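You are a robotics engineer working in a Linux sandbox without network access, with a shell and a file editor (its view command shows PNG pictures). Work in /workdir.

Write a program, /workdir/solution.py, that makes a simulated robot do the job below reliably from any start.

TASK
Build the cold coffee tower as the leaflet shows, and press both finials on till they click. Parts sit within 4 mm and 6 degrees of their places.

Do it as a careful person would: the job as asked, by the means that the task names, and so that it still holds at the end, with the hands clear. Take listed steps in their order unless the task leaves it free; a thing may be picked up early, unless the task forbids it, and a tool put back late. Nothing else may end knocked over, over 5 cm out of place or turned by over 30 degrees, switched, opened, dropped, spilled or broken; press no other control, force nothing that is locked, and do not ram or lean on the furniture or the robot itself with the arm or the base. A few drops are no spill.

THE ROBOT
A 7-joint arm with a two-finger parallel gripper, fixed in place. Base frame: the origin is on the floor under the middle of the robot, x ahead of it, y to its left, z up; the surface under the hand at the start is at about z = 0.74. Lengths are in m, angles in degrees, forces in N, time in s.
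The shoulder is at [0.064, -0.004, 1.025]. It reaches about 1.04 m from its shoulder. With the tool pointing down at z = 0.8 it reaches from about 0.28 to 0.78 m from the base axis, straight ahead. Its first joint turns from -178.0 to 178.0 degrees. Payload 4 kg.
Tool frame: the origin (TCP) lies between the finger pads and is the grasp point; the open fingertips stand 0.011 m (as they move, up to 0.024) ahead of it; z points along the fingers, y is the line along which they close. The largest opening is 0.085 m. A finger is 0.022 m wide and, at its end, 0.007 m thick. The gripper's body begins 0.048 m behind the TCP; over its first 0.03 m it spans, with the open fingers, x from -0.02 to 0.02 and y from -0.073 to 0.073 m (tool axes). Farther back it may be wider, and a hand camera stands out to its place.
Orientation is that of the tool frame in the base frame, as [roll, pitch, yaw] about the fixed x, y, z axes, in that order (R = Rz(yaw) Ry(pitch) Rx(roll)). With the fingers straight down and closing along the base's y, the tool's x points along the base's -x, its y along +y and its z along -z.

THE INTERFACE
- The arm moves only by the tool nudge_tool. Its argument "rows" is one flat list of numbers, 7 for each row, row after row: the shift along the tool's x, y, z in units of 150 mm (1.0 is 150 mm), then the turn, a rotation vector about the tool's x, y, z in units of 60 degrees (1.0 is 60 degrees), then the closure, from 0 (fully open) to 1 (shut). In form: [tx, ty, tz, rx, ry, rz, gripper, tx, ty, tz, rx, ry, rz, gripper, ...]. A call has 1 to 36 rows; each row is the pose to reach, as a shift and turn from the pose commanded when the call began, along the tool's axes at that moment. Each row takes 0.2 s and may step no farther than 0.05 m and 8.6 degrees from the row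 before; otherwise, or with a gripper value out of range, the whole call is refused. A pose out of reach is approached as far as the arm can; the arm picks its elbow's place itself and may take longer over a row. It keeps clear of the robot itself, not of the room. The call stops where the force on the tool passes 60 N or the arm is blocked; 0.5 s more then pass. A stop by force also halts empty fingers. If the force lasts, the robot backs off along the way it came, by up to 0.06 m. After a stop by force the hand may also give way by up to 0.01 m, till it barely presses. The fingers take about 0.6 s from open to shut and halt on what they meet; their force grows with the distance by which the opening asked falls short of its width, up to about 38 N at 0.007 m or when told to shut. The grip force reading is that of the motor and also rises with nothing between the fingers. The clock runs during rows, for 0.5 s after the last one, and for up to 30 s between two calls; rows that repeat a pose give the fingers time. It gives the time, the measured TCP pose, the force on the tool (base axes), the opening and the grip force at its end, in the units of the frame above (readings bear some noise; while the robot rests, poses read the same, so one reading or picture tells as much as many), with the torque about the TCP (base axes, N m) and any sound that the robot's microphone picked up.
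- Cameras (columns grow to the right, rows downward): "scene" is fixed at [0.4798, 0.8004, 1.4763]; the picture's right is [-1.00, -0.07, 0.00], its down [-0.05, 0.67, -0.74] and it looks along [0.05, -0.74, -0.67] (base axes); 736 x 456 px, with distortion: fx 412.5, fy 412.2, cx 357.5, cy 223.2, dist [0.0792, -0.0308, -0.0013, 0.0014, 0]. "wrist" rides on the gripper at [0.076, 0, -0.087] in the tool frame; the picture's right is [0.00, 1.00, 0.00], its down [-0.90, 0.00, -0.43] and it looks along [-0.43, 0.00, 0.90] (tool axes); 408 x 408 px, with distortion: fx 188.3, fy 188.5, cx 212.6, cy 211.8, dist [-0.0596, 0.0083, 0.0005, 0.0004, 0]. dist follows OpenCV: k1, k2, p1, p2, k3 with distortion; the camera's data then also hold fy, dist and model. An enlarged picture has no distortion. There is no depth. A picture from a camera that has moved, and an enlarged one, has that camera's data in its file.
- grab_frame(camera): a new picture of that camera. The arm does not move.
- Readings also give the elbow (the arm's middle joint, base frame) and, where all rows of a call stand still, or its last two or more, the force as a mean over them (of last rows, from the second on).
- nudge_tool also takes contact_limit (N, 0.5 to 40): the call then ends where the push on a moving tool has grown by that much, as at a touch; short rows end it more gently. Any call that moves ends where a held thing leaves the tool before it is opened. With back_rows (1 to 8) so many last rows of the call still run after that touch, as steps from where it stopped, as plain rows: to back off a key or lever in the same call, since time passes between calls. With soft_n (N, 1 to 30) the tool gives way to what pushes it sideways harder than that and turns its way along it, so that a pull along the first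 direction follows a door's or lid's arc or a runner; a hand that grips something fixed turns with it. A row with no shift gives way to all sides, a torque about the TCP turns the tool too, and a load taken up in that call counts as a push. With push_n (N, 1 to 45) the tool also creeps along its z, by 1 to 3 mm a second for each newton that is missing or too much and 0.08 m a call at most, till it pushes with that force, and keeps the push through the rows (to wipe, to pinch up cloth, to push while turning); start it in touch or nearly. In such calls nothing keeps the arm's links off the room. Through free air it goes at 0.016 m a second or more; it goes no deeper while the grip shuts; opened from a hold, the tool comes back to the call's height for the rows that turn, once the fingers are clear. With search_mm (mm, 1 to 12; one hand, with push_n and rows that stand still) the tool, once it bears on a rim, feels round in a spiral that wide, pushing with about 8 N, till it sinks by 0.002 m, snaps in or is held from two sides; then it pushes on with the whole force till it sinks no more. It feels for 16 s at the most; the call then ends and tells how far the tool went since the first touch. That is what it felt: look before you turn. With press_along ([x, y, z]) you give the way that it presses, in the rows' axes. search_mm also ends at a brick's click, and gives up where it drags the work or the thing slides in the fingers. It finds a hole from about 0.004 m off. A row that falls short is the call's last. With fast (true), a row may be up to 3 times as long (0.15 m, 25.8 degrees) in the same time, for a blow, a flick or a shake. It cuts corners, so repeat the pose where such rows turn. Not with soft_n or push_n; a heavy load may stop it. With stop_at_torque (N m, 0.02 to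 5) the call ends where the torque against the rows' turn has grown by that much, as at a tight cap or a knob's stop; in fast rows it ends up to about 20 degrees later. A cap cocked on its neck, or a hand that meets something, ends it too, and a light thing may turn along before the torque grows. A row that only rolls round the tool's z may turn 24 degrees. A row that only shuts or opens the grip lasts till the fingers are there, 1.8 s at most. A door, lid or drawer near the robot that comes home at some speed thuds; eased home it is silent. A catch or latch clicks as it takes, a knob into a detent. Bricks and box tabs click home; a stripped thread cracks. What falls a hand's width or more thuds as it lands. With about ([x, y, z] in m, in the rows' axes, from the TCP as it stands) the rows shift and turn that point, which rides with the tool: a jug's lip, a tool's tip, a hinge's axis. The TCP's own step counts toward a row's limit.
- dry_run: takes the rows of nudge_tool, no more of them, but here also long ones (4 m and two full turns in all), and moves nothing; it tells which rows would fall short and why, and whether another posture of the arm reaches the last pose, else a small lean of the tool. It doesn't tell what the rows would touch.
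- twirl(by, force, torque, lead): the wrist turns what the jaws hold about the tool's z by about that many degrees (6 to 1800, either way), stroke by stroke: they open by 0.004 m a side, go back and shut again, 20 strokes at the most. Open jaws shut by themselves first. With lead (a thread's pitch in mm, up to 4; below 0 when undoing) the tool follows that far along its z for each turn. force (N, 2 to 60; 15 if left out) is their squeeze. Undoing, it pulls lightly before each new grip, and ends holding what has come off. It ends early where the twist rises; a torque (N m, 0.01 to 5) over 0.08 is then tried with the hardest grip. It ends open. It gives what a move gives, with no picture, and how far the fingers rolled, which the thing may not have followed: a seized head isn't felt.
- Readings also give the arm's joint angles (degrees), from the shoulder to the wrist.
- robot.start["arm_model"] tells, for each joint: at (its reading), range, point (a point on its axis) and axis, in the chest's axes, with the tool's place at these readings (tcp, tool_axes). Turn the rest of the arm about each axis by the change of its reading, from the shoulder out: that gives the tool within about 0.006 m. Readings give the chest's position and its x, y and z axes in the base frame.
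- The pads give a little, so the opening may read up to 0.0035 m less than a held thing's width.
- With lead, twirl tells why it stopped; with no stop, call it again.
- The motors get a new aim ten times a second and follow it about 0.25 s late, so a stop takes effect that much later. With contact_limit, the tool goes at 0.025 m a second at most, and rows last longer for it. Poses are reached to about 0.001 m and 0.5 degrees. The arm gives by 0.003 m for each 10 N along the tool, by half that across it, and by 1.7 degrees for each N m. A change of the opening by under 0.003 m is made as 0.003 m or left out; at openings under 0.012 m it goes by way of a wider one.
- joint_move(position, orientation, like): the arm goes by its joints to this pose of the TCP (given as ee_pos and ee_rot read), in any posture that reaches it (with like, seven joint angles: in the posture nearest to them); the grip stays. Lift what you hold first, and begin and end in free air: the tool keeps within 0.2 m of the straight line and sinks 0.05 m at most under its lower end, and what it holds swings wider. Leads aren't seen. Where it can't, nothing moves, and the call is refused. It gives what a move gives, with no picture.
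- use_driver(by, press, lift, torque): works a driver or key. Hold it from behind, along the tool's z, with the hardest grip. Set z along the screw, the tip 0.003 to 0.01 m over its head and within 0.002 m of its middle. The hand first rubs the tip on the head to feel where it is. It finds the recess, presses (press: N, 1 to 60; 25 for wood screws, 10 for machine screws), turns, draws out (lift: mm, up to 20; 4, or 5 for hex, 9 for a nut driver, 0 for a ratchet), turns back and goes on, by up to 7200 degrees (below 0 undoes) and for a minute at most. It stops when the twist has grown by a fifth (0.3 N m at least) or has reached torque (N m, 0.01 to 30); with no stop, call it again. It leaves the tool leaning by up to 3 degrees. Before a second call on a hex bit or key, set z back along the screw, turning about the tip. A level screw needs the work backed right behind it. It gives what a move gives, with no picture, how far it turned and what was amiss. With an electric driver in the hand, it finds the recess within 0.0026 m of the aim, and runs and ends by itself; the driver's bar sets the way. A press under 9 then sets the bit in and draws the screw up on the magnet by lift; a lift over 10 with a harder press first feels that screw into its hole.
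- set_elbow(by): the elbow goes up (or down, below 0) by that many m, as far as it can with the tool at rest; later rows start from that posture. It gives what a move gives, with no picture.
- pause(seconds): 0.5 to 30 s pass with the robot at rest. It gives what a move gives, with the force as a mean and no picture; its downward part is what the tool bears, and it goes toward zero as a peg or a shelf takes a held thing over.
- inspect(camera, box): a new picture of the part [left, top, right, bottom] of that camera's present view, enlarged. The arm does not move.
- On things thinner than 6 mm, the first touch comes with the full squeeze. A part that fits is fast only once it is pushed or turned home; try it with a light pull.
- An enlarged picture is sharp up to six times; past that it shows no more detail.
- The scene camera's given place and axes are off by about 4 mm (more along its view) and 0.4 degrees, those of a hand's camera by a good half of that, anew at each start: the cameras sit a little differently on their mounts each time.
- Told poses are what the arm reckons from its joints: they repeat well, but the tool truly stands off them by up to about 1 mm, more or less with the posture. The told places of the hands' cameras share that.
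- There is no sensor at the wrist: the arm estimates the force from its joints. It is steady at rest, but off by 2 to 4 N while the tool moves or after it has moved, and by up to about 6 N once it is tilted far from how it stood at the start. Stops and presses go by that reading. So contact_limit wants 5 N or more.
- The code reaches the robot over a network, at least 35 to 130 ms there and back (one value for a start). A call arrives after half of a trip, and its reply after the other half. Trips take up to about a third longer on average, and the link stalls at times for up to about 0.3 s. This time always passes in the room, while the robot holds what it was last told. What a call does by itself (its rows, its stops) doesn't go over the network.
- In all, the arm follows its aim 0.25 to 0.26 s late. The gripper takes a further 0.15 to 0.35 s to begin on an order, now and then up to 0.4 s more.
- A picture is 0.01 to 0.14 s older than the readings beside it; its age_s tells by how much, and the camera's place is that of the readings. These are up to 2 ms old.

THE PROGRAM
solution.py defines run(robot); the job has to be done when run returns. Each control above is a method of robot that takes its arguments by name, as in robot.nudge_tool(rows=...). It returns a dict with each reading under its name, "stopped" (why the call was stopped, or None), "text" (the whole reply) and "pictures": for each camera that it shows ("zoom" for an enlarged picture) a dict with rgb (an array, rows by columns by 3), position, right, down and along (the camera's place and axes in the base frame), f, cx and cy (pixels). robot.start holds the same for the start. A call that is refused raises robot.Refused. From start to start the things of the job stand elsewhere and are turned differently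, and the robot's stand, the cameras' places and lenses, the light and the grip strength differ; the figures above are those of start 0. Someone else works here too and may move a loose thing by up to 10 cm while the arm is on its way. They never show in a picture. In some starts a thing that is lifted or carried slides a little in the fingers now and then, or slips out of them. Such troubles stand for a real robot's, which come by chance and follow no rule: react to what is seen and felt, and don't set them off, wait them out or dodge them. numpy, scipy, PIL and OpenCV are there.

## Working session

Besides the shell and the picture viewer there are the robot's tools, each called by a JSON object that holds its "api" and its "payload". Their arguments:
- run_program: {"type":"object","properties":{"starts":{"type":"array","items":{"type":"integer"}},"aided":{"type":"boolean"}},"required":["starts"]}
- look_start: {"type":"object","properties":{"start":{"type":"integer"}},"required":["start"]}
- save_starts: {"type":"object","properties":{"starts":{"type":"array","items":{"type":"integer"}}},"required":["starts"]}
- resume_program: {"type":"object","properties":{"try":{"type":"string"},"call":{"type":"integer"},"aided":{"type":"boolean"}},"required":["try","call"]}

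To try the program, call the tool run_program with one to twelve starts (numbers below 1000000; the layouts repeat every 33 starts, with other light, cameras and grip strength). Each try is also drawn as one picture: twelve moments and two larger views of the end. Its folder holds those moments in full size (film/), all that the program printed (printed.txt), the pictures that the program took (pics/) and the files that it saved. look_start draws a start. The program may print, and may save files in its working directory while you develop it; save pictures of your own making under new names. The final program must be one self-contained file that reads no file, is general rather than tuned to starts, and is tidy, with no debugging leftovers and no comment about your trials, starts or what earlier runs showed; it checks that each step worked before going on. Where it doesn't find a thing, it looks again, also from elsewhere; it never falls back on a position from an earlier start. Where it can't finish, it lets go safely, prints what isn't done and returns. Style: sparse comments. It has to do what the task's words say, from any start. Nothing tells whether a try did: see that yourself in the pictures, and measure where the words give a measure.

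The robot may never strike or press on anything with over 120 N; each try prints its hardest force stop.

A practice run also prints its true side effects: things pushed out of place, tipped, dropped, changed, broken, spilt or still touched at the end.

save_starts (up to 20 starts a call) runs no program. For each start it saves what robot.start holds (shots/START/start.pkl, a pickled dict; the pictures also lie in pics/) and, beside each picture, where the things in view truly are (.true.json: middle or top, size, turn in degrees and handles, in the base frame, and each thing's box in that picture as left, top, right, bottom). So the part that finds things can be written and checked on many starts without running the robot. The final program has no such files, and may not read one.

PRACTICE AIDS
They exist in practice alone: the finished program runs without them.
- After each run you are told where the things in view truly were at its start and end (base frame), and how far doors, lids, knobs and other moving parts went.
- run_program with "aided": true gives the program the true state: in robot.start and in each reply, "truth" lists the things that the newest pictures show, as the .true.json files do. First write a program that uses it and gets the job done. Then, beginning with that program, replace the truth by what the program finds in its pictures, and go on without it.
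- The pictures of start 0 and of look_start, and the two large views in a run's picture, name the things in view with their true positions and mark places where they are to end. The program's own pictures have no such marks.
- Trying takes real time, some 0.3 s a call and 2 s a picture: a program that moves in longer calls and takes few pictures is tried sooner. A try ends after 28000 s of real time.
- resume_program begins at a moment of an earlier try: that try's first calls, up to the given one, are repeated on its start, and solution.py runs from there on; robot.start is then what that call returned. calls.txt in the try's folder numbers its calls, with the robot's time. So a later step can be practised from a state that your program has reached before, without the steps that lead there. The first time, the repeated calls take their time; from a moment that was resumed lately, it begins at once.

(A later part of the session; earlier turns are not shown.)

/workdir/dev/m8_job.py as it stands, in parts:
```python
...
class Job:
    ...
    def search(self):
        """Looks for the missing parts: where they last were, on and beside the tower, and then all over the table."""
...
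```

{"api": "run_program", "payload": {"starts": [124,125,126,127,128,129,130,131,132,133,134,135], "aided": true}}

```text
start 124: the program ran to its end; ended at 964 s after 525 calls; force stops 0; side effects: none; picture: runs/033_start124/film.png
truly, at the start (base frame, m): tower base middle [0.51, 0.101, 0.76], turned -94.0 degrees; medium post middle [0.638, 0.434, 0.812], turned -83.0 degrees; medium post middle [0.644, 0.385, 0.812], turned -83.0 degrees; tower shelf middle [0.355, 0.005, 0.746], turned 109.0 degrees; short post middle [0.355, 0.134, 0.78], turned -79.0 degrees; short post middle [0.524, 0.506, 0.78], turned 179.0 degrees; tower shelf middle [0.477, 0.265, 0.746], turned 1.0 degrees; long post middle [0.625, 0.533, 0.824], turned -83.0 degrees; long post middle [0.632, 0.484, 0.824], turned -83.0 degrees; tower shelf middle [0.464, 0.446, 0.746], turned 93.0 degrees; small carafe middle [0.392, -0.318, 0.776], turned 3.0 degrees; china funnel middle [0.636, -0.008, 0.766], turned 151.0 degrees; amber beaker middle [0.645, 0.104, 0.778], turned 108.0 degrees; grounds basket middle [0.754, -0.237, 0.768], turned -57.0 degrees; spreader disc middle [0.49, -0.083, 0.748], turned 146.0 degrees; drip valve middle [0.6, -0.41, 0.764], turned 5.0 degrees
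truly, at the end (base frame, m): tower base middle [0.51, 0.101, 0.76], turned -94.0 degrees; medium post middle [0.515, 0.171, 0.822], turned -61.0 degrees; medium post middle [0.505, 0.031, 0.822], turned -74.0 degrees; tower shelf middle [0.51, 0.102, 1.047], turned -94.0 degrees; short post middle [0.515, 0.171, 0.904], turned -38.0 degrees; short post middle [0.505, 0.031, 0.904], turned 146.0 degrees; tower shelf middle [0.511, 0.101, 0.92], turned -94.0 degrees; long post middle [0.515, 0.171, 0.998], turned -75.0 degrees; long post middle [0.505, 0.032, 0.998], turned -74.0 degrees; tower shelf middle [0.51, 0.101, 0.858], turned 86.0 degrees; small carafe middle [0.511, 0.101, 0.798], turned -57.0 degrees; china funnel middle [0.51, 0.101, 0.864], turned 148.0 degrees; amber beaker middle [0.511, 0.102, 0.949], turned 104.0 degrees; grounds basket middle [0.512, 0.102, 0.971], turned -17.0 degrees; spreader disc middle [0.512, 0.102, 1.001], turned -142.0 degrees; drip valve middle [0.51, 0.102, 1.05], turned 92.0 degrees
carafe: practice drop: left the tool
short post: practice drop: left the tool
beaker: stopped in row 6: the held thing left the tool; the commanded pose is now the measured one
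shelf: practice drop: left the tool
shelf: no way to take the shelf
shelf: no way to take the shelf
shelf: no way to take the shelf
shelf: no way to take the shelf

start 125: the program ran to its end; ended at 992 s after 536 calls; force stops 0; side effects: none; picture: runs/033_start125/film.png
truly, at the start (base frame, m): tower base middle [0.435, 0.025, 0.76], turned -87.0 degrees; medium post middle [0.557, 0.384, 0.812], turned -91.0 degrees; medium post middle [0.556, 0.334, 0.812], turned -91.0 degrees; tower shelf middle [0.367, 0.192, 0.746], turned 2.0 degrees; short post middle [0.566, -0.055, 0.78], turned -161.0 degrees; short post middle [0.265, 0.12, 0.78], turned 43.0 degrees; tower shelf middle [0.379, 0.294, 0.746], turned 5.0 degrees; long post middle [0.558, 0.484, 0.824], turned -91.0 degrees; long post middle [0.558, 0.434, 0.824], turned -91.0 degrees; tower shelf middle [0.36, 0.397, 0.746], turned 10.0 degrees; small carafe middle [0.618, 0.092, 0.776], turned -10.0 degrees; china funnel middle [0.389, -0.161, 0.766], turned 23.0 degrees; amber beaker middle [0.261, -0.223, 0.778], turned -171.0 degrees; grounds basket middle [0.316, 0.038, 0.768], turned -93.0 degrees; spreader disc middle [0.347, -0.276, 0.748], turned 75.0 degrees; drip valve middle [0.388, -0.361, 0.764], turned 135.0 degrees
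truly, at the end (base frame, m): tower base middle [0.435, 0.025, 0.76], turned -87.0 degrees; medium post middle [0.431, 0.095, 0.822], turned -84.0 degrees; medium post middle [0.438, -0.045, 0.822], turned 169.0 degrees; tower shelf middle [0.435, 0.026, 1.047], turned -87.0 degrees; short post middle [0.431, 0.096, 0.904], turned 31.0 degrees; tower shelf middle [0.434, 0.026, 0.92], turned -87.0 degrees; long post middle [0.432, 0.095, 0.998], turned -86.0 degrees; long post middle [0.438, -0.044, 0.998], turned -99.0 degrees; tower shelf middle [0.434, 0.025, 0.858], turned -87.0 degrees; small carafe middle [0.434, 0.025, 0.798], turned 23.0 degrees; china funnel middle [0.434, 0.024, 0.864], turned 48.0 degrees; amber beaker middle [0.434, 0.025, 0.949], turned -102.0 degrees; grounds basket middle [0.435, 0.025, 0.971], turned -71.0 degrees; spreader disc middle [0.434, 0.024, 1.001], turned 70.0 degrees; drip valve middle [0.435, 0.025, 1.05], turned 136.0 degrees; water flask middle [0.435, 0.025, 1.1], turned 88.0 degrees
medium post: practice drop: left the tool
shelf: the shelf is not where it was
funnel: practice drop: left the tool
short post: practice drop: left the tool
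beaker: practice drop: left the tool
finial: practice drop: left the tool
lid: practice drop: left the tool

start 126: the program ran to its end; ended at 1214 s after 660 calls; force stops 0; side effects: tower shelf1 was dropped, not set down; tower finial2 was dropped, not set down; tower beaker was dropped, not set down; picture: runs/033_start126/film.png
truly, at the start (base frame, m): tower base middle [0.497, -0.119, 0.76], turned -87.0 degrees; medium post middle [0.65, 0.167, 0.812], turned -83.0 degrees; medium post middle [0.657, 0.118, 0.812], turned -83.0 degrees; tower shelf middle [0.425, 0.041, 0.746], turned 3.0 degrees; short post middle [0.301, -0.041, 0.78], turned 5.0 degrees; short post middle [0.372, 0.051, 0.792], turned 172.0 degrees; tower shelf middle [0.66, 0.391, 0.746], turned 159.0 degrees; long post middle [0.638, 0.266, 0.824], turned -83.0 degrees; long post middle [0.644, 0.217, 0.824], turned -83.0 degrees; tower shelf middle [0.409, 0.195, 0.746], turned -72.0 degrees; small carafe middle [0.416, -0.491, 0.776], turned -79.0 degrees; china funnel middle [0.361, -0.388, 0.766], turned -10.0 degrees; amber beaker middle [0.727, -0.31, 0.767], turned -91.0 degrees; grounds basket middle [0.51, -0.415, 0.768], turned -87.0 degrees; spreader disc middle [0.353, -0.229, 0.748], turned -57.0 degrees; drip valve middle [0.497, -0.281, 0.764], turned -110.0 degrees
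truly, at the end (base frame, m): tower base middle [0.497, -0.119, 0.76], turned -87.0 degrees; medium post middle [0.494, -0.05, 0.822], turned -99.0 degrees; medium post middle [0.501, -0.189, 0.822], turned -140.0 degrees; tower shelf middle [0.497, -0.119, 0.92], turned -87.0 degrees; short post middle [0.494, -0.05, 0.904], turned -17.0 degrees; short post middle [0.501, -0.189, 0.904], turned 103.0 degrees; tower shelf middle [0.498, -0.12, 1.047], turned 93.0 degrees; long post middle [0.494, -0.05, 0.998], turned -135.0 degrees; long post middle [0.501, -0.189, 0.998], turned -97.0 degrees; tower shelf middle [0.498, -0.12, 0.858], turned -87.0 degrees; small carafe middle [0.498, -0.119, 0.798], turned -163.0 degrees; china funnel middle [0.497, -0.119, 0.864], turned -42.0 degrees; amber beaker middle [0.498, -0.12, 0.949], turned 149.0 degrees; grounds basket middle [0.498, -0.12, 0.971], turned -177.0 degrees; spreader disc middle [0.498, -0.12, 1.001], turned 54.0 degrees; drip valve middle [0.497, -0.121, 1.05], turned -144.0 degrees
carafe: stopped in row 4: the held thing left the tool; the commanded pose is now the measured one
medium post: practice drop: left the tool
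shelf: stopped in row 4: the held thing left the tool; the commanded pose is now the measured one
funnel: the funnel is not where it was
shelf: stopped in row 6: the held thing left the tool; the commanded pose is now the measured one
shelf: stopped in row 7: the held thing left the tool; the commanded pose is now the measured one
shelf: practice drop: left the tool
beaker: practice drop: left the tool
basket: practice drop: left the tool
disc: practice drop: left the tool
finial: practice drop: left the tool
valve: the valve is not where it was

start 127: the program ran to its end; ended at 963 s after 512 calls; force stops 0; side effects: none; picture: runs/033_start127/film.png
truly, at the start (base frame, m): tower base middle [0.513, -0.07, 0.76], turned 1.0 degrees; medium post middle [0.46, 0.2, 0.812], turned -102.0 degrees; medium post middle [0.45, 0.151, 0.812], turned -102.0 degrees; tower shelf middle [0.336, -0.133, 0.746], turned -72.0 degrees; short post middle [0.335, 0.107, 0.78], turned 18.0 degrees; short post middle [0.366, -0.172, 0.792], turned 154.0 degrees; tower shelf middle [0.339, 0.433, 0.746], turned 12.0 degrees; long post middle [0.48, 0.298, 0.824], turned -102.0 degrees; long post middle [0.47, 0.249, 0.824], turned -102.0 degrees; tower shelf middle [0.597, 0.23, 0.746], turned 87.0 degrees; small carafe middle [0.717, -0.516, 0.776], turned 3.0 degrees; china funnel middle [0.656, -0.257, 0.766], turned -76.0 degrees; amber beaker middle [0.269, -0.179, 0.778], turned -26.0 degrees; grounds basket middle [0.367, -0.292, 0.768], turned -41.0 degrees; spreader disc middle [0.372, -0.534, 0.748], turned 87.0 degrees; drip valve middle [0.556, -0.653, 0.764], turned -72.0 degrees
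truly, at the end (base frame, m): tower base middle [0.514, -0.069, 0.76], turned 1.0 degrees; medium post middle [0.584, -0.068, 0.822], turned -144.0 degrees; medium post middle [0.444, -0.071, 0.822], turned -137.0 degrees; tower shelf middle [0.513, -0.069, 1.047], turned 1.0 degrees; short post middle [0.584, -0.068, 0.904], turned 32.0 degrees; short post middle [0.444, -0.071, 0.904], turned -169.0 degrees; tower shelf middle [0.514, -0.07, 0.858], turned 1.0 degrees; long post middle [0.584, -0.068, 0.998], turned -172.0 degrees; long post middle [0.444, -0.071, 0.998], turned -168.0 degrees; tower shelf middle [0.513, -0.069, 0.92], turned 2.0 degrees; small carafe middle [0.514, -0.067, 0.798], turned -44.0 degrees; china funnel middle [0.513, -0.07, 0.864], turned -22.0 degrees; amber beaker middle [0.513, -0.068, 0.949], turned 21.0 degrees; grounds basket middle [0.514, -0.07, 0.971], turned 8.0 degrees; spreader disc middle [0.514, -0.07, 1.001], turned 179.0 degrees; drip valve middle [0.512, -0.07, 1.05], turned -16.0 degrees
carafe: something has been moved
shelf: practice drop: left the tool
short post: practice drop: left the tool
basket: practice drop: left the tool
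long post: practice drop: left the tool
flask: practice drop: left the tool
lid: practice drop: left the tool

start 128: the program ran to its end; ended at 1372 s after 687 calls; force stops 0; side effects: tower flask broken; picture: runs/033_start128/film.png
truly, at the start (base frame, m): tower base middle [0.478, -0.012, 0.76], turned -85.0 degrees; medium post middle [0.569, 0.353, 0.812], turned -97.0 degrees; medium post middle [0.563, 0.303, 0.812], turned -97.0 degrees; tower shelf middle [0.381, 0.151, 0.746], turned 2.0 degrees; short post middle [0.616, 0.095, 0.78], turned 141.0 degrees; short post middle [0.461, 0.397, 0.78], turned -6.0 degrees; tower shelf middle [0.35, 0.236, 0.746], turned -5.0 degrees; long post middle [0.581, 0.452, 0.824], turned -97.0 degrees; long post middle [0.575, 0.402, 0.824], turned -97.0 degrees; tower shelf middle [0.4, 0.331, 0.746], turned -5.0 degrees; small carafe middle [0.373, -0.269, 0.776], turned -90.0 degrees; china funnel middle [0.34, 0.068, 0.766], turned 74.0 degrees; amber beaker middle [0.605, -0.034, 0.778], turned 124.0 degrees; grounds basket middle [0.461, -0.265, 0.768], turned -106.0 degrees; spreader disc middle [0.413, -0.562, 0.748], turned 61.0 degrees; drip valve middle [0.413, -0.164, 0.764], turned -17.0 degrees
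truly, at the end (base frame, m): tower base middle [0.478, -0.012, 0.76], turned -85.0 degrees; medium post middle [0.472, 0.058, 0.822], turned -100.0 degrees; medium post middle [0.485, -0.081, 0.822], turned -100.0 degrees; tower shelf middle [0.479, -0.011, 1.047], turned -85.0 degrees; short post middle [0.485, -0.081, 0.904], turned 124.0 degrees; short post middle [0.473, 0.059, 0.904], turned -10.0 degrees; tower shelf middle [0.479, -0.012, 0.92], turned -85.0 degrees; long post middle [0.473, 0.059, 0.998], turned -144.0 degrees; long post middle [0.485, -0.081, 0.998], turned -112.0 degrees; tower shelf middle [0.479, -0.011, 0.858], turned -85.0 degrees; small carafe middle [0.479, -0.01, 0.798], turned -24.0 degrees; china funnel middle [0.479, -0.011, 0.864], turned 48.0 degrees; amber beaker middle [0.478, -0.011, 0.949], turned 143.0 degrees; grounds basket middle [0.478, -0.011, 0.971], turned -105.0 degrees; spreader disc middle [0.478, -0.011, 1.001], turned -104.0 degrees; drip valve middle [0.478, -0.01, 1.05], turned -43.0 degrees
carafe: practice drop: left the tool
medium post: practice drop: left the tool
medium post: practice drop: left the tool
disc: practice drop: left the tool
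disc: the disc is not where it was
disc: no room round the upturned disc
long post: practice drop: left the tool
shelf: practice drop: left the tool
finial: practice drop: left the tool
valve: practice drop: left the tool
flask: practice drop: left the tool
STUCK the flask is not to be found

start 129: the program ran to its end; ended at 1210 s after 613 calls; force stops 0; side effects: none; picture: runs/033_start129/film.png
truly, at the start (base frame, m): tower base middle [0.612, 0.001, 0.76], turned -175.0 degrees; medium post middle [0.637, 0.318, 0.812], turned -87.0 degrees; medium post middle [0.639, 0.268, 0.812], turned -87.0 degrees; tower shelf middle [0.475, 0.165, 0.746], turned -176.0 degrees; short post middle [0.599, 0.125, 0.78], turned 147.0 degrees; short post middle [0.348, 0.262, 0.78], turned -177.0 degrees; tower shelf middle [0.491, 0.256, 0.746], turned -9.0 degrees; long post middle [0.632, 0.418, 0.824], turned -87.0 degrees; long post middle [0.635, 0.368, 0.824], turned -87.0 degrees; tower shelf middle [0.452, 0.451, 0.746], turned -77.0 degrees; small carafe middle [0.459, -0.163, 0.776], turned 77.0 degrees; china funnel middle [0.448, -0.055, 0.766], turned -129.0 degrees; amber beaker middle [0.526, -0.145, 0.767], turned -92.0 degrees; grounds basket middle [0.492, -0.357, 0.768], turned -4.0 degrees; spreader disc middle [0.804, -0.323, 0.748], turned -150.0 degrees; drip valve middle [0.404, -0.479, 0.764], turned 83.0 degrees
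truly, at the end (base frame, m): tower base middle [0.612, 0.001, 0.76], turned -175.0 degrees; medium post middle [0.681, 0.007, 0.822], turned -133.0 degrees; medium post middle [0.542, -0.005, 0.822], turned -76.0 degrees; tower shelf middle [0.612, 0.002, 0.92], turned -175.0 degrees; short post middle [0.681, 0.007, 0.904], turned 63.0 degrees; short post middle [0.543, -0.005, 0.904], turned 114.0 degrees; tower shelf middle [0.612, 0.001, 1.047], turned 5.0 degrees; long post middle [0.682, 0.007, 0.998], turned -62.0 degrees; long post middle [0.543, -0.005, 0.998], turned -146.0 degrees; tower shelf middle [0.612, 0.001, 0.858], turned -175.0 degrees; small carafe middle [0.613, 0.001, 0.798], turned 112.0 degrees; china funnel middle [0.612, 0.002, 0.864], turned -102.0 degrees; amber beaker middle [0.612, 0.003, 0.949], turned 45.0 degrees; grounds basket middle [0.611, 0.002, 0.971], turned 92.0 degrees; spreader disc middle [0.611, 0.002, 1.001], turned -114.0 degrees; drip valve middle [0.612, 0.001, 1.05], turned 130.0 degrees
carafe: practice drop: left the tool
shelf: practice drop: left the tool
funnel: practice drop: left the tool
funnel: the short post is not where it was
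short post: practice drop: left the tool
long post: practice drop: left the tool
long post: practice drop: left the tool
lid: the lid is not where it was

start 130: the program ran to its end; ended at 903 s after 499 calls; force stops 0; side effects: none; picture: runs/033_start130/film.png
truly, at the start (base frame, m): tower base middle [0.454, 0.025, 0.76], turned 176.0 degrees; medium post middle [0.654, 0.323, 0.812], turned -96.0 degrees; medium post middle [0.649, 0.273, 0.812], turned -96.0 degrees; tower shelf middle [0.416, 0.158, 0.746], turned 7.0 degrees; short post middle [0.618, 0.077, 0.78], turned -148.0 degrees; short post middle [0.395, 0.292, 0.78], turned 154.0 degrees; tower shelf middle [0.44, 0.245, 0.746], turned 0.0 degrees; long post middle [0.664, 0.423, 0.824], turned -96.0 degrees; long post middle [0.659, 0.373, 0.824], turned -96.0 degrees; tower shelf middle [0.419, 0.392, 0.746], turned 11.0 degrees; small carafe middle [0.354, -0.257, 0.776], turned -67.0 degrees; china funnel middle [0.388, -0.11, 0.766], turned -147.0 degrees; amber beaker middle [0.592, -0.103, 0.778], turned -80.0 degrees; grounds basket middle [0.486, -0.464, 0.768], turned 165.0 degrees; spreader disc middle [0.501, -0.18, 0.748], turned 165.0 degrees; drip valve middle [0.689, -0.068, 0.764], turned -72.0 degrees
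truly, at the end (base frame, m): tower base middle [0.454, 0.025, 0.76], turned 176.0 degrees; medium post middle [0.524, 0.02, 0.822], turned -100.0 degrees; medium post middle [0.384, 0.03, 0.822], turned -156.0 degrees; tower shelf middle [0.454, 0.026, 1.047], turned -4.0 degrees; short post middle [0.523, 0.02, 0.904], turned 140.0 degrees; short post middle [0.385, 0.03, 0.904], turned 109.0 degrees; tower shelf middle [0.454, 0.026, 0.92], turned -4.0 degrees; long post middle [0.385, 0.03, 0.998], turned -175.0 degrees; long post middle [0.523, 0.02, 0.998], turned -95.0 degrees; tower shelf middle [0.454, 0.025, 0.858], turned -4.0 degrees; small carafe middle [0.455, 0.026, 0.798], turned -53.0 degrees; china funnel middle [0.453, 0.024, 0.864], turned -118.0 degrees; amber beaker middle [0.454, 0.026, 0.949], turned -79.0 degrees; grounds basket middle [0.453, 0.027, 0.971], turned -159.0 degrees; spreader disc middle [0.453, 0.026, 1.001], turned -139.0 degrees; drip valve middle [0.453, 0.026, 1.05], turned -99.0 degrees
short post: practice drop: left the tool
shelf: practice drop: left the tool
long post: practice drop: left the tool
long post: practice drop: left the tool
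valve: practice drop: left the tool

start 131: the program ran to its end; ended at 501 s after 277 calls; force stops 0; side effects: tower beaker broken; picture: runs/033_start131/film.png
truly, at the start (base frame, m): tower base middle [0.505, -0.112, 0.76], turned -86.0 degrees; medium post middle [0.627, 0.203, 0.812], turned -98.0 degrees; medium post middle [0.62, 0.153, 0.812], turned -98.0 degrees; tower shelf middle [0.458, 0.087, 0.746], turned -7.0 degrees; short post middle [0.673, -0.09, 0.78], turned -83.0 degrees; short post middle [0.313, 0.042, 0.78], turned 85.0 degrees; tower shelf middle [0.435, 0.34, 0.746], turned 174.0 degrees; long post middle [0.64, 0.302, 0.824], turned -98.0 degrees; long post middle [0.634, 0.252, 0.824], turned -98.0 degrees; tower shelf middle [0.463, 0.24, 0.746], turned -173.0 degrees; small carafe middle [0.357, -0.454, 0.776], turned 124.0 degrees; china funnel middle [0.672, -0.245, 0.766], turned 99.0 degrees; amber beaker middle [0.475, -0.355, 0.767], turned -177.0 degrees; grounds basket middle [0.379, -0.14, 0.768], turned 76.0 degrees; spreader disc middle [0.483, -0.428, 0.748], turned 102.0 degrees; drip valve middle [0.669, -0.419, 0.764], turned 84.0 degrees
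truly, at the end (base frame, m): tower base middle [0.505, -0.112, 0.76], turned -86.0 degrees; medium post middle [0.5, -0.042, 0.822], turned -108.0 degrees; medium post middle [0.509, -0.182, 0.822], turned -162.0 degrees; tower shelf middle [0.458, 0.087, 0.746], turned -7.0 degrees; short post middle [0.509, -0.182, 0.904], turned -112.0 degrees; short post middle [0.501, -0.042, 0.904], turned 64.0 degrees; tower shelf middle [0.505, -0.111, 0.858], turned 93.0 degrees; long post middle [0.64, 0.302, 0.824], turned -98.0 degrees; long post middle [0.634, 0.252, 0.824], turned -98.0 degrees; tower shelf middle [0.505, -0.111, 0.92], turned 93.0 degrees; small carafe middle [0.505, -0.11, 0.798], turned -171.0 degrees; china funnel middle [0.505, -0.11, 0.864], turned 68.0 degrees; grounds basket middle [0.379, -0.14, 0.768], turned 76.0 degrees; spreader disc middle [0.483, -0.428, 0.748], turned 102.0 degrees; drip valve middle [0.669, -0.419, 0.764], turned 84.0 degrees; water flask middle [0.464, -0.55, 0.773], turned 109.0 degrees
beaker: practice drop: left the tool
STUCK the beaker is not to be found

start 132: the program ran to its end; ended at 1552 s after 724 calls; force stops 0; side effects: tower finial1 on the floor; picture: runs/033_start132/film.png
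truly, at the start (base frame, m): tower base middle [0.542, -0.046, 0.76], turned -9.0 degrees; medium post middle [0.647, 0.235, 0.812], turned -90.0 degrees; medium post middle [0.647, 0.185, 0.812], turned -90.0 degrees; tower shelf middle [0.498, 0.133, 0.746], turned -165.0 degrees; short post middle [0.541, 0.339, 0.792], turned 34.0 degrees; short post middle [0.739, 0.103, 0.78], turned 125.0 degrees; tower shelf middle [0.446, 0.248, 0.746], turned -14.0 degrees; long post middle [0.646, 0.335, 0.824], turned -90.0 degrees; long post middle [0.647, 0.285, 0.824], turned -90.0 degrees; tower shelf middle [0.501, 0.347, 0.746], turned -3.0 degrees; small carafe middle [0.454, -0.193, 0.776], turned 86.0 degrees; china funnel middle [0.686, -0.52, 0.766], turned 62.0 degrees; amber beaker middle [0.735, -0.358, 0.778], turned 59.0 degrees; grounds basket middle [0.402, -0.354, 0.768], turned -168.0 degrees; spreader disc middle [0.544, -0.482, 0.748], turned -54.0 degrees; drip valve middle [0.547, -0.268, 0.764], turned 29.0 degrees
truly, at the end (base frame, m): tower base middle [0.542, -0.046, 0.76], turned -9.0 degrees; medium post middle [0.472, -0.036, 0.822], turned -96.0 degrees; medium post middle [0.611, -0.057, 0.822], turned -84.0 degrees; tower shelf middle [0.542, -0.047, 0.92], turned 171.0 degrees; short post middle [0.611, -0.057, 0.904], turned -44.0 degrees; short post middle [0.472, -0.036, 0.904], turned -4.0 degrees; tower shelf middle [0.541, -0.047, 0.858], turned -9.0 degrees; long post middle [0.473, -0.036, 0.998], turned -124.0 degrees; long post middle [0.611, -0.057, 0.998], turned -164.0 degrees; tower shelf middle [0.542, -0.046, 1.047], turned -9.0 degrees; small carafe middle [0.542, -0.046, 0.798], turned 90.0 degrees; china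 funnel middle [0.541, -0.048, 0.864], turned 129.0 degrees; amber beaker middle [0.542, -0.048, 0.949], turned 37.0 degrees; grounds basket middle [0.541, -0.047, 0.971], turned -127.0 degrees; spreader disc middle [0.54, -0.047, 1.001], turned -48.0 degrees; water flask middle [0.507, -0.355, 0.78], turned 179.0 degrees
medium post: practice drop: left the tool
funnel: practice drop: left the tool
short post: practice drop: left the tool
shelf: practice drop: left the tool
finial: practice drop: left the tool
STUCK practice time cap

start 133: the program ran to its end; ended at 993 s after 515 calls; force stops 0; side effects: none; picture: runs/033_start133/film.png
truly, at the start (base frame, m): tower base middle [0.448, -0.04, 0.76], turned -93.0 degrees; medium post middle [0.603, 0.386, 0.812], turned -96.0 degrees; medium post middle [0.599, 0.336, 0.812], turned -96.0 degrees; tower shelf middle [0.408, 0.147, 0.746], turned 15.0 degrees; short post middle [0.678, 0.467, 0.78], turned 93.0 degrees; short post middle [0.32, 0.276, 0.78], turned -43.0 degrees; tower shelf middle [0.449, 0.307, 0.746], turned 33.0 degrees; long post middle [0.613, 0.485, 0.824], turned -96.0 degrees; long post middle [0.608, 0.436, 0.824], turned -96.0 degrees; tower shelf middle [0.415, 0.469, 0.746], turned -22.0 degrees; small carafe middle [0.554, -0.289, 0.776], turned 83.0 degrees; china funnel middle [0.663, -0.029, 0.772], turned -94.0 degrees; amber beaker middle [0.318, 0.001, 0.778], turned 170.0 degrees; grounds basket middle [0.612, 0.08, 0.768], turned -22.0 degrees; spreader disc middle [0.631, -0.441, 0.748], turned 97.0 degrees; drip valve middle [0.657, -0.106, 0.769], turned 108.0 degrees
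truly, at the end (base frame, m): tower base middle [0.448, -0.04, 0.76], turned -93.0 degrees; medium post middle [0.451, 0.03, 0.822], turned -87.0 degrees; medium post middle [0.444, -0.11, 0.822], turned -91.0 degrees; tower shelf middle [0.448, -0.04, 1.047], turned -93.0 degrees; short post middle [0.451, 0.03, 0.904], turned 107.0 degrees; short post middle [0.444, -0.11, 0.904], turned -133.0 degrees; tower shelf middle [0.448, -0.04, 0.92], turned -93.0 degrees; long post middle [0.444, -0.109, 0.998], turned 167.0 degrees; long post middle [0.451, 0.03, 0.998], turned -159.0 degrees; tower shelf middle [0.448, -0.039, 0.858], turned -93.0 degrees; small carafe middle [0.447, -0.04, 0.798], turned 137.0 degrees; china funnel middle [0.449, -0.039, 0.864], turned -58.0 degrees; amber beaker middle [0.448, -0.04, 0.949], turned -175.0 degrees; grounds basket middle [0.447, -0.039, 0.971], turned -2.0 degrees; spreader disc middle [0.447, -0.04, 1.001], turned -22.0 degrees; drip valve middle [0.448, -0.039, 1.05], turned 75.0 degrees
carafe: practice drop: left the tool
medium post: practice drop: left the tool
disc: practice drop: left the tool
long post: practice drop: left the tool
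finial: practice drop: left the tool

start 134: the program ran to its end; ended at 909 s after 481 calls; force stops 0; side effects: none; picture: runs/033_start134/film.png
truly, at the start (base frame, m): tower base middle [0.467, -0.046, 0.76], turned -88.0 degrees; medium post middle [0.569, 0.261, 0.812], turned -78.0 degrees; medium post middle [0.58, 0.212, 0.812], turned -78.0 degrees; tower shelf middle [0.361, 0.114, 0.746], turned 3.0 degrees; short post middle [0.473, 0.452, 0.78], turned -150.0 degrees; short post middle [0.477, -0.221, 0.78], turned -19.0 degrees; tower shelf middle [0.381, 0.191, 0.746], turned 0.0 degrees; long post middle [0.549, 0.359, 0.824], turned -78.0 degrees; long post middle [0.559, 0.31, 0.824], turned -78.0 degrees; tower shelf middle [0.389, 0.296, 0.746], turned 15.0 degrees; small carafe middle [0.321, -0.017, 0.776], turned -138.0 degrees; china funnel middle [0.598, -0.039, 0.766], turned -150.0 degrees; amber beaker middle [0.595, -0.134, 0.778], turned -1.0 degrees; grounds basket middle [0.304, -0.339, 0.768], turned 172.0 degrees; spreader disc middle [0.301, -0.508, 0.748], turned -104.0 degrees; drip valve middle [0.443, -0.433, 0.764], turned -77.0 degrees
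truly, at the end (base frame, m): tower base middle [0.467, -0.046, 0.76], turned -88.0 degrees; medium post middle [0.466, 0.024, 0.822], turned -79.0 degrees; medium post middle [0.47, -0.116, 0.822], turned -146.0 degrees; tower shelf middle [0.469, -0.046, 0.92], turned -88.0 degrees; short post middle [0.466, 0.024, 0.904], turned 45.0 degrees; short post middle [0.47, -0.116, 0.904], turned 2.0 degrees; tower shelf middle [0.469, -0.046, 1.047], turned -88.0 degrees; long post middle [0.466, 0.024, 0.998], turned -114.0 degrees; long post middle [0.47, -0.116, 0.998], turned -84.0 degrees; tower shelf middle [0.468, -0.046, 0.858], turned -88.0 degrees; small carafe middle [0.468, -0.045, 0.798], turned -155.0 degrees; china funnel middle [0.469, -0.045, 0.864], turned -142.0 degrees; amber beaker middle [0.468, -0.045, 0.949], turned 160.0 degrees; grounds basket middle [0.469, -0.045, 0.971], turned 177.0 degrees; spreader disc middle [0.47, -0.046, 1.001], turned -72.0 degrees; drip valve middle [0.469, -0.046, 1.05], turned -66.0 degrees
short post: practice drop: left the tool
shelf: practice drop: left the tool
beaker: practice drop: left the tool

start 135: the program ran to its end; ended at 1300 s after 671 calls; force stops 0; side effects: tower flask broken; picture: runs/033_start135/film.png
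truly, at the start (base frame, m): tower base middle [0.486, -0.105, 0.76], turned -95.0 degrees; medium post middle [0.555, 0.224, 0.812], turned -76.0 degrees; medium post middle [0.567, 0.175, 0.812], turned -76.0 degrees; tower shelf middle [0.39, 0.055, 0.746], turned -2.0 degrees; short post middle [0.326, 0.131, 0.792], turned -151.0 degrees; short post middle [0.64, -0.028, 0.78], turned 155.0 degrees; tower shelf middle [0.384, 0.138, 0.746], turned 5.0 degrees; long post middle [0.531, 0.321, 0.824], turned -76.0 degrees; long post middle [0.543, 0.272, 0.824], turned -76.0 degrees; tower shelf middle [0.34, 0.233, 0.746], turned 0.0 degrees; small carafe middle [0.407, -0.28, 0.776], turned -103.0 degrees; china funnel middle [0.412, -0.373, 0.766], turned 130.0 degrees; amber beaker middle [0.617, -0.104, 0.778], turned 103.0 degrees; grounds basket middle [0.302, -0.372, 0.768], turned 146.0 degrees; spreader disc middle [0.376, -0.501, 0.748], turned -34.0 degrees; drip valve middle [0.625, -0.561, 0.764], turned -129.0 degrees
truly, at the end (base frame, m): tower base middle [0.486, -0.105, 0.76], turned -95.0 degrees; medium post middle [0.492, -0.035, 0.822], turned -78.0 degrees; medium post middle [0.48, -0.175, 0.822], turned -153.0 degrees; tower shelf middle [0.486, -0.105, 1.047], turned 85.0 degrees; short post middle [0.48, -0.175, 0.904], turned 144.0 degrees; tower shelf middle [0.486, -0.105, 0.92], turned -95.0 degrees; long post middle [0.48, -0.175, 0.998], turned 173.0 degrees; long post middle [0.492, -0.035, 0.998], turned 142.0 degrees; tower shelf middle [0.486, -0.105, 0.858], turned -95.0 degrees; small carafe middle [0.485, -0.106, 0.798], turned -75.0 degrees; china funnel middle [0.486, -0.104, 0.864], turned -170.0 degrees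; amber beaker middle [0.487, -0.105, 0.949], turned 70.0 degrees; grounds basket middle [0.487, -0.105, 0.971], turned 162.0 degrees; spreader disc middle [0.487, -0.105, 1.001], turned 51.0 degrees; drip valve middle [0.486, -0.104, 1.05], turned -135.0 degrees; flask lid middle [0.304, -0.148, 0.754], turned 148.0 degrees
shelf: practice drop: left the tool
shelf: practice drop: left the tool
shelf: the shelf is not where it was
beaker: practice drop: left the tool
basket: practice drop: left the tool
long post: practice drop: left the tool
long post: the held thing left the tool; the commanded pose is now the measured one
long post: the arm fell short
shelf: practice drop: left the tool
shelf: no way to take the shelf
valve: practice drop: left the tool
flask: practice drop: left the tool
STUCK the flask is not to be found
```

```bash
cd /workdir; cat /tmp/tjob.txt | cut -c1-150 | awk '{printf "%s | ", $0} END{print ""}'; for r in 128 131 135 132 126 124; do echo == $r; grep -B2 "practice drop" runs/033_start$r/calls_log.txt | grep -E "call|text" | sed -E 's/ call.*\] (\[[^]]*\])$/ \1/' | tr '\n' ';' | cut -c1-700; echo; done; cat dev/slips.py
```

```text
0 cpu 58 sim 509 jm 42 arm 0.039 15  | 1 cpu 75 sim 543 jm 46 arm 0.033 19  | 2 cpu 35 sim 535 jm 44 arm 0.045 18  | 3 cpu 36 sim 532 jm 42 arm 0.047 15  | 4 cpu 32 sim 513 jm 43 arm 0.033 19  | 5 cpu 30 sim 543 jm 44 arm 0.051 17  | 6 cpu 189 sim 561 jm 49 arm 0.032 19 down finial@1;  moved early finial | 7 cpu 125 sim 530 jm 45 arm 0.049 14  | 8 cpu 227 sim 540 jm 48 arm 0.035 15  | 9 cpu 251 sim 546 jm 44 arm 0.039 14  | 10 cpu 58 sim 523 jm 44 arm 0.045 15  | 11 cpu 86 sim 523 jm 42 arm 0.057 15  | 12 cpu 57 sim 568 jm 47 arm 0.038 15  | 13 cpu 62 sim 539 jm 44 arm 0.038 19  | 14 cpu 64 sim 521 jm 42 arm 0.036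 17  | 15 cpu 141 sim 527 jm 45 arm 0.047 8  | 16 cpu 65 sim 511 jm 43 arm 0.009 16  | 17 cpu 60 sim 531 jm 42 arm 0.036 18  | 18 cpu 72 sim 511 jm 43 arm 0.037 15  | 19 cpu 106 sim 531 jm 44 arm 0.051 19  | 20 cpu 102 sim 544 jm 43 arm 0.061 8  | 21 cpu 114 sim 536 jm 43 arm 0.043 17  | 22 cpu 103 sim 545 jm 43 arm 0.023 16  | 23 cpu 101 sim 506 jm 43 arm 0.054 19  | 24 cpu 98 sim 534 jm 42 arm 0.035 17  | 25 cpu 58 sim 522 jm 43 arm 0.05 19  | 26 cpu 71 sim 532 jm 42 arm 0.023 16  | 27 cpu 66 sim 543 jm 47 arm 0.038 19  | 28 cpu 64 sim 531 jm 46 arm 0.034 19  | 29 cpu 69 sim 521 jm 44 arm 0.035 19  | 30 cpu 58 sim 530 jm 44 arm 0.077 15  | 31 cpu 84 sim 528 jm 45 arm 0.061 14  | 32 cpu 89 sim 533 jm 44 arm 0.04 16  | 
== 128
101  [0.455 0.028 0.904];102  [0.486 0.03 0.852];184  [0.536 0.288 0.924];186  [0.554 0.127 0.948];246  text: heard: thud;246  [0.53 0.173 0.953];521  text: heard: thud;521  [ 0.479 -0.012 1.055];771  text: heard: thud;771  [0.603 0.24 1.003];838  [0.383 0.152 0.802];840  [0.383 0.151 0.961];972  [0.358 0.093 0.806];1082  [ 0.481 -0.014 1.134];1146  text: heard: thud, thud;1146  [ 0.442 -0.048 1.242];

== 131
345  [ 0.472 -0.324 0.815];347  [ 0.427 -0.292 0.906];

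== 135
181  [0.391 0.234 0.802];322  [0.386 0.139 0.805];324  [0.386 0.138 0.924];393  [ 0.617 -0.105 0.965];395  [ 0.467 -0.067 1.1 ];490  [ 0.361 -0.371 0.848];581  text: heard: thud, thud;581  [ 0.481 -0.174 1.22 ];768  text: heard: thud;768  [ 0.468 -0.024 1.134];968  [ 0.486 -0.104 1.134];1073  text: heard: crash, thud;1073  [ 0.461 -0.141 1.191];

== 132
114  [ 0.61 -0.058 0.971];116  [ 0.611 -0.057 0.911];208  text: heard: thud;208  [ 0.543 -0.128 0.951];274  [0.739 0.101 0.821];276  [0.68 0.003 0.915];577  [ 0.542 -0.048 1.119];697  text: heard: thud;697  [0.591 0.224 0.926];

== 126
255  [0.591 0.148 0.976];258  [ 0.459 -0.075 0.912];520  text: heard: thud;520  [0.422 0.034 0.998];590  text: heard: thud;590  [ 0.566 -0.143 1.123];689  text: heard: thud;689  [ 0.532 -0.272 0.995];763  text: heard: thud;763  [ 0.421 -0.269 1.079];940  text: heard: thud;940  [0.56 0.107 1.155];

== 124
96  [0.523 0.142 0.912];97  [0.523 0.141 0.852];291  [0.417 0.182 0.821];293  [0.417 0.183 0.94 ];638  [ 0.451 -0.052 0.805];640  [ 0.391 -0.044 0.906];

import re,glob,sys
n=0;t0=0;p0=""
for f in sorted(glob.glob('/workdir/runs/0*/calls_log.txt')):
    if int(f.split('/')[-2][:3])<int(sys.argv[1]): continue
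    L=open(f).read().split('\n');kind=None;n+=1
    for i,l in enumerate(L):
        m=re.search(r' take (.*?) c[\d.]+ lean (\S+)',l)
        if m: kind,lean=m[1],m[2]
        if re.match(r'\d+ +gap ',l): t0=int(l.split()[0]);p0=re.search(r'\[([^\[]*)\]$',L[i-1])[1]
        if re.search('TROUBLE.*(left the tool|slipped out)',l):
            p=next(re.search(r'\[([^\[]*)\]$',x)[1] for x in L[i::-1] if ' call ' in x)
            fd=next((x for x in L[i:] if ' found '+kind in x or ' take ' in x),'')
            print(f.split('/')[-2].replace('_start',':'),kind,lean,f'{int(l.split()[0])-t0}s from [{p0}] at [{p}] ->',re.sub(r'^\d+ +found \D+','[',fd)[:34])
        m=re.search(r'grip s\S+ best \S+ \(.*?\) \((\S+) \S+ (\S+) ',l)
        if m and abs(float(m[1]))+abs(float(m[2]))>6: print('   slide',f.split('/')[-2],kind,m[1],m[2])
print(n,'runs')
```

```bash
cd /workdir; sed -i "s/if re.search('TROUBLE.\*(left the tool|slipped out)',l):/if re.search('TROUBLE.*(left the tool|slipped out)',l) and 'practice' not in l:/" dev/slips.py; python3 dev/slips.py 15 | grep -v slide | sed 's/  */ /g; s/\[ /[/g' | cut -c1-135
```

```text
015:0 finial 55 579s from [] at [0.61 0.283 0.886] -> [0.568 0.386 0.75 ] 90 0.31 3.87 0
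015:1 funnel -0 218s from [] at [0.663 -0.029 0.836] -> [0.665 -0.029 0.771] 0 0.5 2.76 0.
015:1 short post -0 287s from [] at [0.321 0.276 0.889] -> [0.31 0.321 0.749] 90 0.45 3.38 0.
015:1 basket 0 486s from [] at [0.613 0.08 0.848] -> [0.584 -0.036 0.764] 83 0.42 1.69 
015:1 long post 12 628s from [] at [0.548 -0.032 1.066] -> [0.583 0.031 0.813] 1 0.48 2.62 0.
015:8 finial 78 785s from [] at [0.276 0.344 0.93 ] -> 
016:12 shelf 0 6s from [0.452 0.352 0.762] at [0.46 0.344 0.864] -> [0.451 0.354 0.745] 0 0.54 3.36 0.
016:12 short post 12 3s from [0.404 0.042 0.781] at [0.471 0.082 0.82 ] -> [0.415 0.07 0.75 ] 88 0.36 3.31 0.
016:12 shelf 0 2s from [0.502 0.194 0.762] at [0.502 0.194 0.802] -> [0.499 0.196 0.745] 1 0.55 3.75 0.
016:27 flask 0 2s from [0.518 -0.524 0.806] at [0.518 -0.524 0.848] -> [0.518 -0.525 0.779] 0 0.28 3.74 0
016:9 shelf 0 5s from [0.342 0.215 0.762] at [0.342 0.215 0.906] -> [0.341 0.215 0.746] 0 0.6 3.76 0.2
016:9 shelf -12 4s from [0.326 0.007 0.765] at [0.331 0.017 0.89 ] -> [0.326 0.008 0.745] 1 0.54 3.92 0.
016:9 lid -0 5s from [0.374 -0.379 0.78 ] at [0.349 -0.258 1.027] -> [0.308 -0.291 0.754] 1 0.45 3.64 0
018:40 funnel -0 4s from [0.681 -0.216 0.795] at [0.651 -0.206 0.886] -> [0.667 -0.208 0.758] 54 0.45 2.67 
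018:40 short post 0 5s from [0.431 0.333 0.781] at [0.524 0.114 0.923] -> [0.547 0.183 0.75 ] 89 0.34 3.48 0
018:49 finial 45 3s from [0.221 0.211 0.766] at [0.32 0.21 0.806] -> [0.292 0.204 0.749] 92 0.31 3.89 0
018:52 basket 0 4s from [0.511 -0.33 0.809] at [0.511 -0.33 0.906] -> [0.529 -0.367 0.772] 53 0.32 1.77 
018:52 finial 90 3s from [0.68 0.31 0.768] at [0.679 0.309 0.869] -> [0.701 0.339 0.751] 92 0.43 3.71 0
019:49 flask 55 4s from [0.694 -0.265 0.797] at [0.667 -0.245 0.88 ] -> [0.697 -0.261 0.78 ] 0 0.3 3.86 0.
021:34 short post 45 6s from [0.68 0.457 0.791] at [0.671 0.331 0.901] -> [0.673 0.374 0.78 ] 1 0.4 3.18 0.5
021:34 flask -0 3s from [0.414 -0.347 0.807] at [0.414 -0.347 0.967] -> [0.405 -0.35 0.779] 0 0.39 3.68 0.
021:42 long post 0 4s from [0.546 0.389 0.857] at [0.571 0.262 0.972] -> [0.739 0.25 0.751] 90 0.44 3.84 0.
021:71 basket -0 5s from [0.272 -0.531 0.809] at [0.325 -0.544 0.899] -> [0.322 -0.67 0.758] 148 0.14 1.54 
024:0 upturned disc 102 3s from [0.397 -0.503 0.772] at [0.479 -0.502 0.812] -> 231 take upturned disc c3.0 lean 
024:14 upturned disc -24 2s from [0.325 -0.338 0.767] at [0.325 -0.339 0.807] -> 301 take upturned lid c4.1 lean -
025:100 shelf 0 9s from [0.416 0.47 0.762] at [0.446 -0.08 0.931] -> [0.533 -0.064 0.747] 2 0.29 3.31 0
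025:100 short post -12 7s from [0.323 0.274 0.781] at [0.458 0.235 0.895] -> [0.446 0.255 0.78 ] 1 0.36 3.03 0.
025:102 basket -0 3s from [0.363 -0.412 0.808] at [0.361 -0.411 0.893] -> [0.41 -0.453 0.765] 84 0.31 1.53 0
025:103 shelf 0 6s from [0.456 0.423 0.762] at [0.501 0.364 0.851] -> [0.516 0.376 0.745] 0 0.53 2.64 1.
025:103 lid 24 8s from [0.471 -0.356 0.782] at [0.569 -0.186 1.188] -> [0.516 -0.512 0.754] 0 0.38 3.42 0
025:105 short post 0 5s from [0.641 0.351 0.781] at [0.526 -0.046 0.97 ] -> [0.691 -0.127 0.751] 90 0.32 2.39 
025:106 long post 0 4s from [0.608 0.311 0.858] at [0.622 0.22 0.955] -> 
025:107 finial 78 11s from [0.274 0.346 0.771] at [0.512 0.16 1.084] -> [0.544 0.134 0.75 ] 90 0.35 4.03 0
025:108 funnel -0 4s from [0.387 -0.295 0.795] at [0.462 -0.152 0.933] -> [0.464 -0.197 0.758] 55 0.48 2.56 
026:116 finial -78 4s from [0.401 0.28 0.768] at [0.4 0.28 0.933] -> [0.394 0.297 0.751] 90 0.34 3.88 0
026:116 valve 35 1s from [0.583 -0.278 0.78 ] at [0.584 -0.278 0.813] -> [0.564 -0.276 0.756] 53 0.41 3.83 
026:116 valve 90 4s from [0.599 0.536 0.776] at [0.511 0.458 1.015] -> 
026:117 shelf -0 7s from [0.445 0.465 0.763] at [0.594 0.101 0.944] -> [0.603 0.076 0.757] 0 0.6 3.69 0.1
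026:120 funnel 24 1s from [0.66 -0.157 0.78 ] at [0.66 -0.156 0.817] -> [0.654 -0.171 0.758] 55 0.51 2.71 
026:120 shelf 0 4s from [0.39 0.295 0.762] at [0.391 0.295 0.972] -> [0.39 0.293 0.746] 1 0.6 3.22 0.55
026:120 valve 0 2s from [0.451 -0.093 0.795] at [0.451 -0.094 0.835] -> [0.465 -0.099 0.756] 52 0.42 3.82 
032:1015 long post 24 2s from [0.624 0.53 0.858] at [0.624 0.53 0.898] -> [0.626 0.533 0.824] 0 0.41 2.54 0.
032:1015 long post 24 2s from [0.625 0.529 0.858] at [0.624 0.528 0.898] -> [0.627 0.533 0.822] 0 0.34 2.59 0.
032:1015 finial -66 5s from [0.452 0.578 0.769] at [0.498 0.474 0.894] -> [0.545 0.535 0.75 ] 86 0.32 3.71 0
032:1031 funnel -0 4s from [0.343 -0.275 0.795] at [0.452 -0.276 0.834] -> [0.413 -0.258 0.758] 53 0.55 2.38 
032:1037 medium post -0 2s from [0.604 0.214 0.832] at [0.604 0.214 0.872] -> [0.605 0.214 0.811] 0 0.51 3.27 0.
032:1076 carafe -12 4s from [0.304 0.096 0.776] at [0.384 0.098 0.82 ] -> [0.365 0.086 0.776] 0 0.49 2.89 0.
032:1076 shelf 0 10s from [0.435 0.261 0.765] at [0.457 0.084 0.997] -> [0.594 0.095 0.745] 1 0.37 3.41 0.
032:1076 basket -0 4s from [0.707 -0.275 0.809] at [0.698 -0.162 0.937] -> [0.728 -0.248 0.765] 84 0.35 stray
032:1096 shelf 0 2s from [0.428 0.246 0.762] at [0.428 0.246 0.802] -> [0.427 0.247 0.746] 1 0.59 3.59 0.
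032:115 medium post -0 4s from [0.554 0.305 0.833] at [0.509 0.28 0.958] -> [0.478 0.288 0.751] 90 0.37 3.17 0
032:115 basket -0 3s from [0.437 -0.148 0.808] at [0.439 -0.148 0.953] -> [0.504 -0.149 0.765] 84 0.27 1.37 
032:115 basket 45 2s from [0.304 -0.4 0.777] at [0.304 -0.4 0.817] -> [0.289 -0.387 0.765] 85 0.31 1.79 
033:124 beaker 0 3s from [0.645 0.103 0.805] at [0.645 0.103 0.844] -> [0.646 0.105 0.778] 0 0.31 3.72 0.
033:126 carafe 0 4s from [0.414 -0.493 0.777] at [0.395 -0.469 0.868] -> [0.339 -0.43 0.768] 90 0.33 2.44 0
033:126 shelf 0 4s from [0.41 0.194 0.762] at [0.409 0.194 0.9 ] -> [0.403 0.189 0.745] 0 0.57 3.26 0.
033:126 shelf 0 1s from [0.427 0.041 0.762] at [0.426 0.041 0.802] -> [0.424 0.042 0.746] 1 0.59 3.72 0.
033:126 shelf -0 3s from [0.424 0.042 0.762] at [0.423 0.042 0.997] -> [0.421 0.034 0.746] 0 0.63 3.73 0.
033:135 long post 90 4s from [0.582 -0.16 0.776] at [0.611 -0.091 0.905] -> [0.608 -0.203 0.751] 90 0.39 stray
92 runs
```

```bash
cd /workdir; for r in 128 131 135; do echo == $r; grep -A12 "practice drop" runs/033_start$r/calls_log.txt | tail -13 | grep -E "text|seek" | cut -c1-120; done; grep -h "crash" runs/0*/calls_log.txt | wc -l; grep -l "crash" runs/0*/calls_log.txt; for f in runs/026_*/calls_log.txt runs/033_*/calls_log.txt; do python3 - $f <<'E'
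import sys,re
L=open(sys.argv[1]).read().split('\n');kind=None
for i,l in enumerate(L):
    if m:=re.search(r' take (.*?) c',l): kind=m[1]
    if 'practice drop' in l and kind in('carafe','beaker','flask','funnel'):
        p=next(re.search(r'\[([^\[]*)\]$',x)[1] for x in L[i::-1] if ' call ' in x)
        print(sys.argv[1][5:17],kind,p.split()[2],'CRASH' if any('crash' in x for x in L[i-3:i+8]) else '',end='; ')
E
done
```

```text
== 128
1148  text: heard: crash
== 131
348  seek ['beaker'] [ 0.429 -0.325 0.76 ] 0.16
350  text: heard: crash
359  seek ['beaker'] [ 0.505 -0.111 0.944] 0.11
== 135
3
runs/033_start128/calls_log.txt
runs/033_start131/calls_log.txt
runs/033_start135/calls_log.txt
026_start113 carafe 0.858 ; 026_start114 funnel 0.941 ; 026_start114 beaker 1.1 ; 026_start116 funnel 0.952 ; 026_start117 funnel 0.907 ; 026_start118 carafe 0.924 ; 026_start119 carafe 0.827 ; 026_start120 carafe 0.817 ; 026_start120 funnel 0.891 ; 026_start120 flask 0.962 ; 026_start122 carafe 0.817 ; 026_start122 funnel 0.887 ; 026_start123 carafe 0.852 ; 033_start124 carafe 0.852 ; 033_start125 funnel 0.952 ; 033_start125 beaker 1.112 ; 033_start126 beaker 1.123 ; 033_start127 flask 1.21 ; 033_start128 carafe 0.852 ; 033_start128 flask 1.242 CRASH; 033_start129 carafe 0.873 ; 033_start129 funnel 0.944 ; 033_start131 beaker 0.906 CRASH; 033_start132 funnel 0.951 ; 033_start133 carafe 0.9 ; 033_start134 beaker 1.016 ; 033_start135 beaker 1.1 ; 033_start135 flask 1.191 CRASH; 
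```

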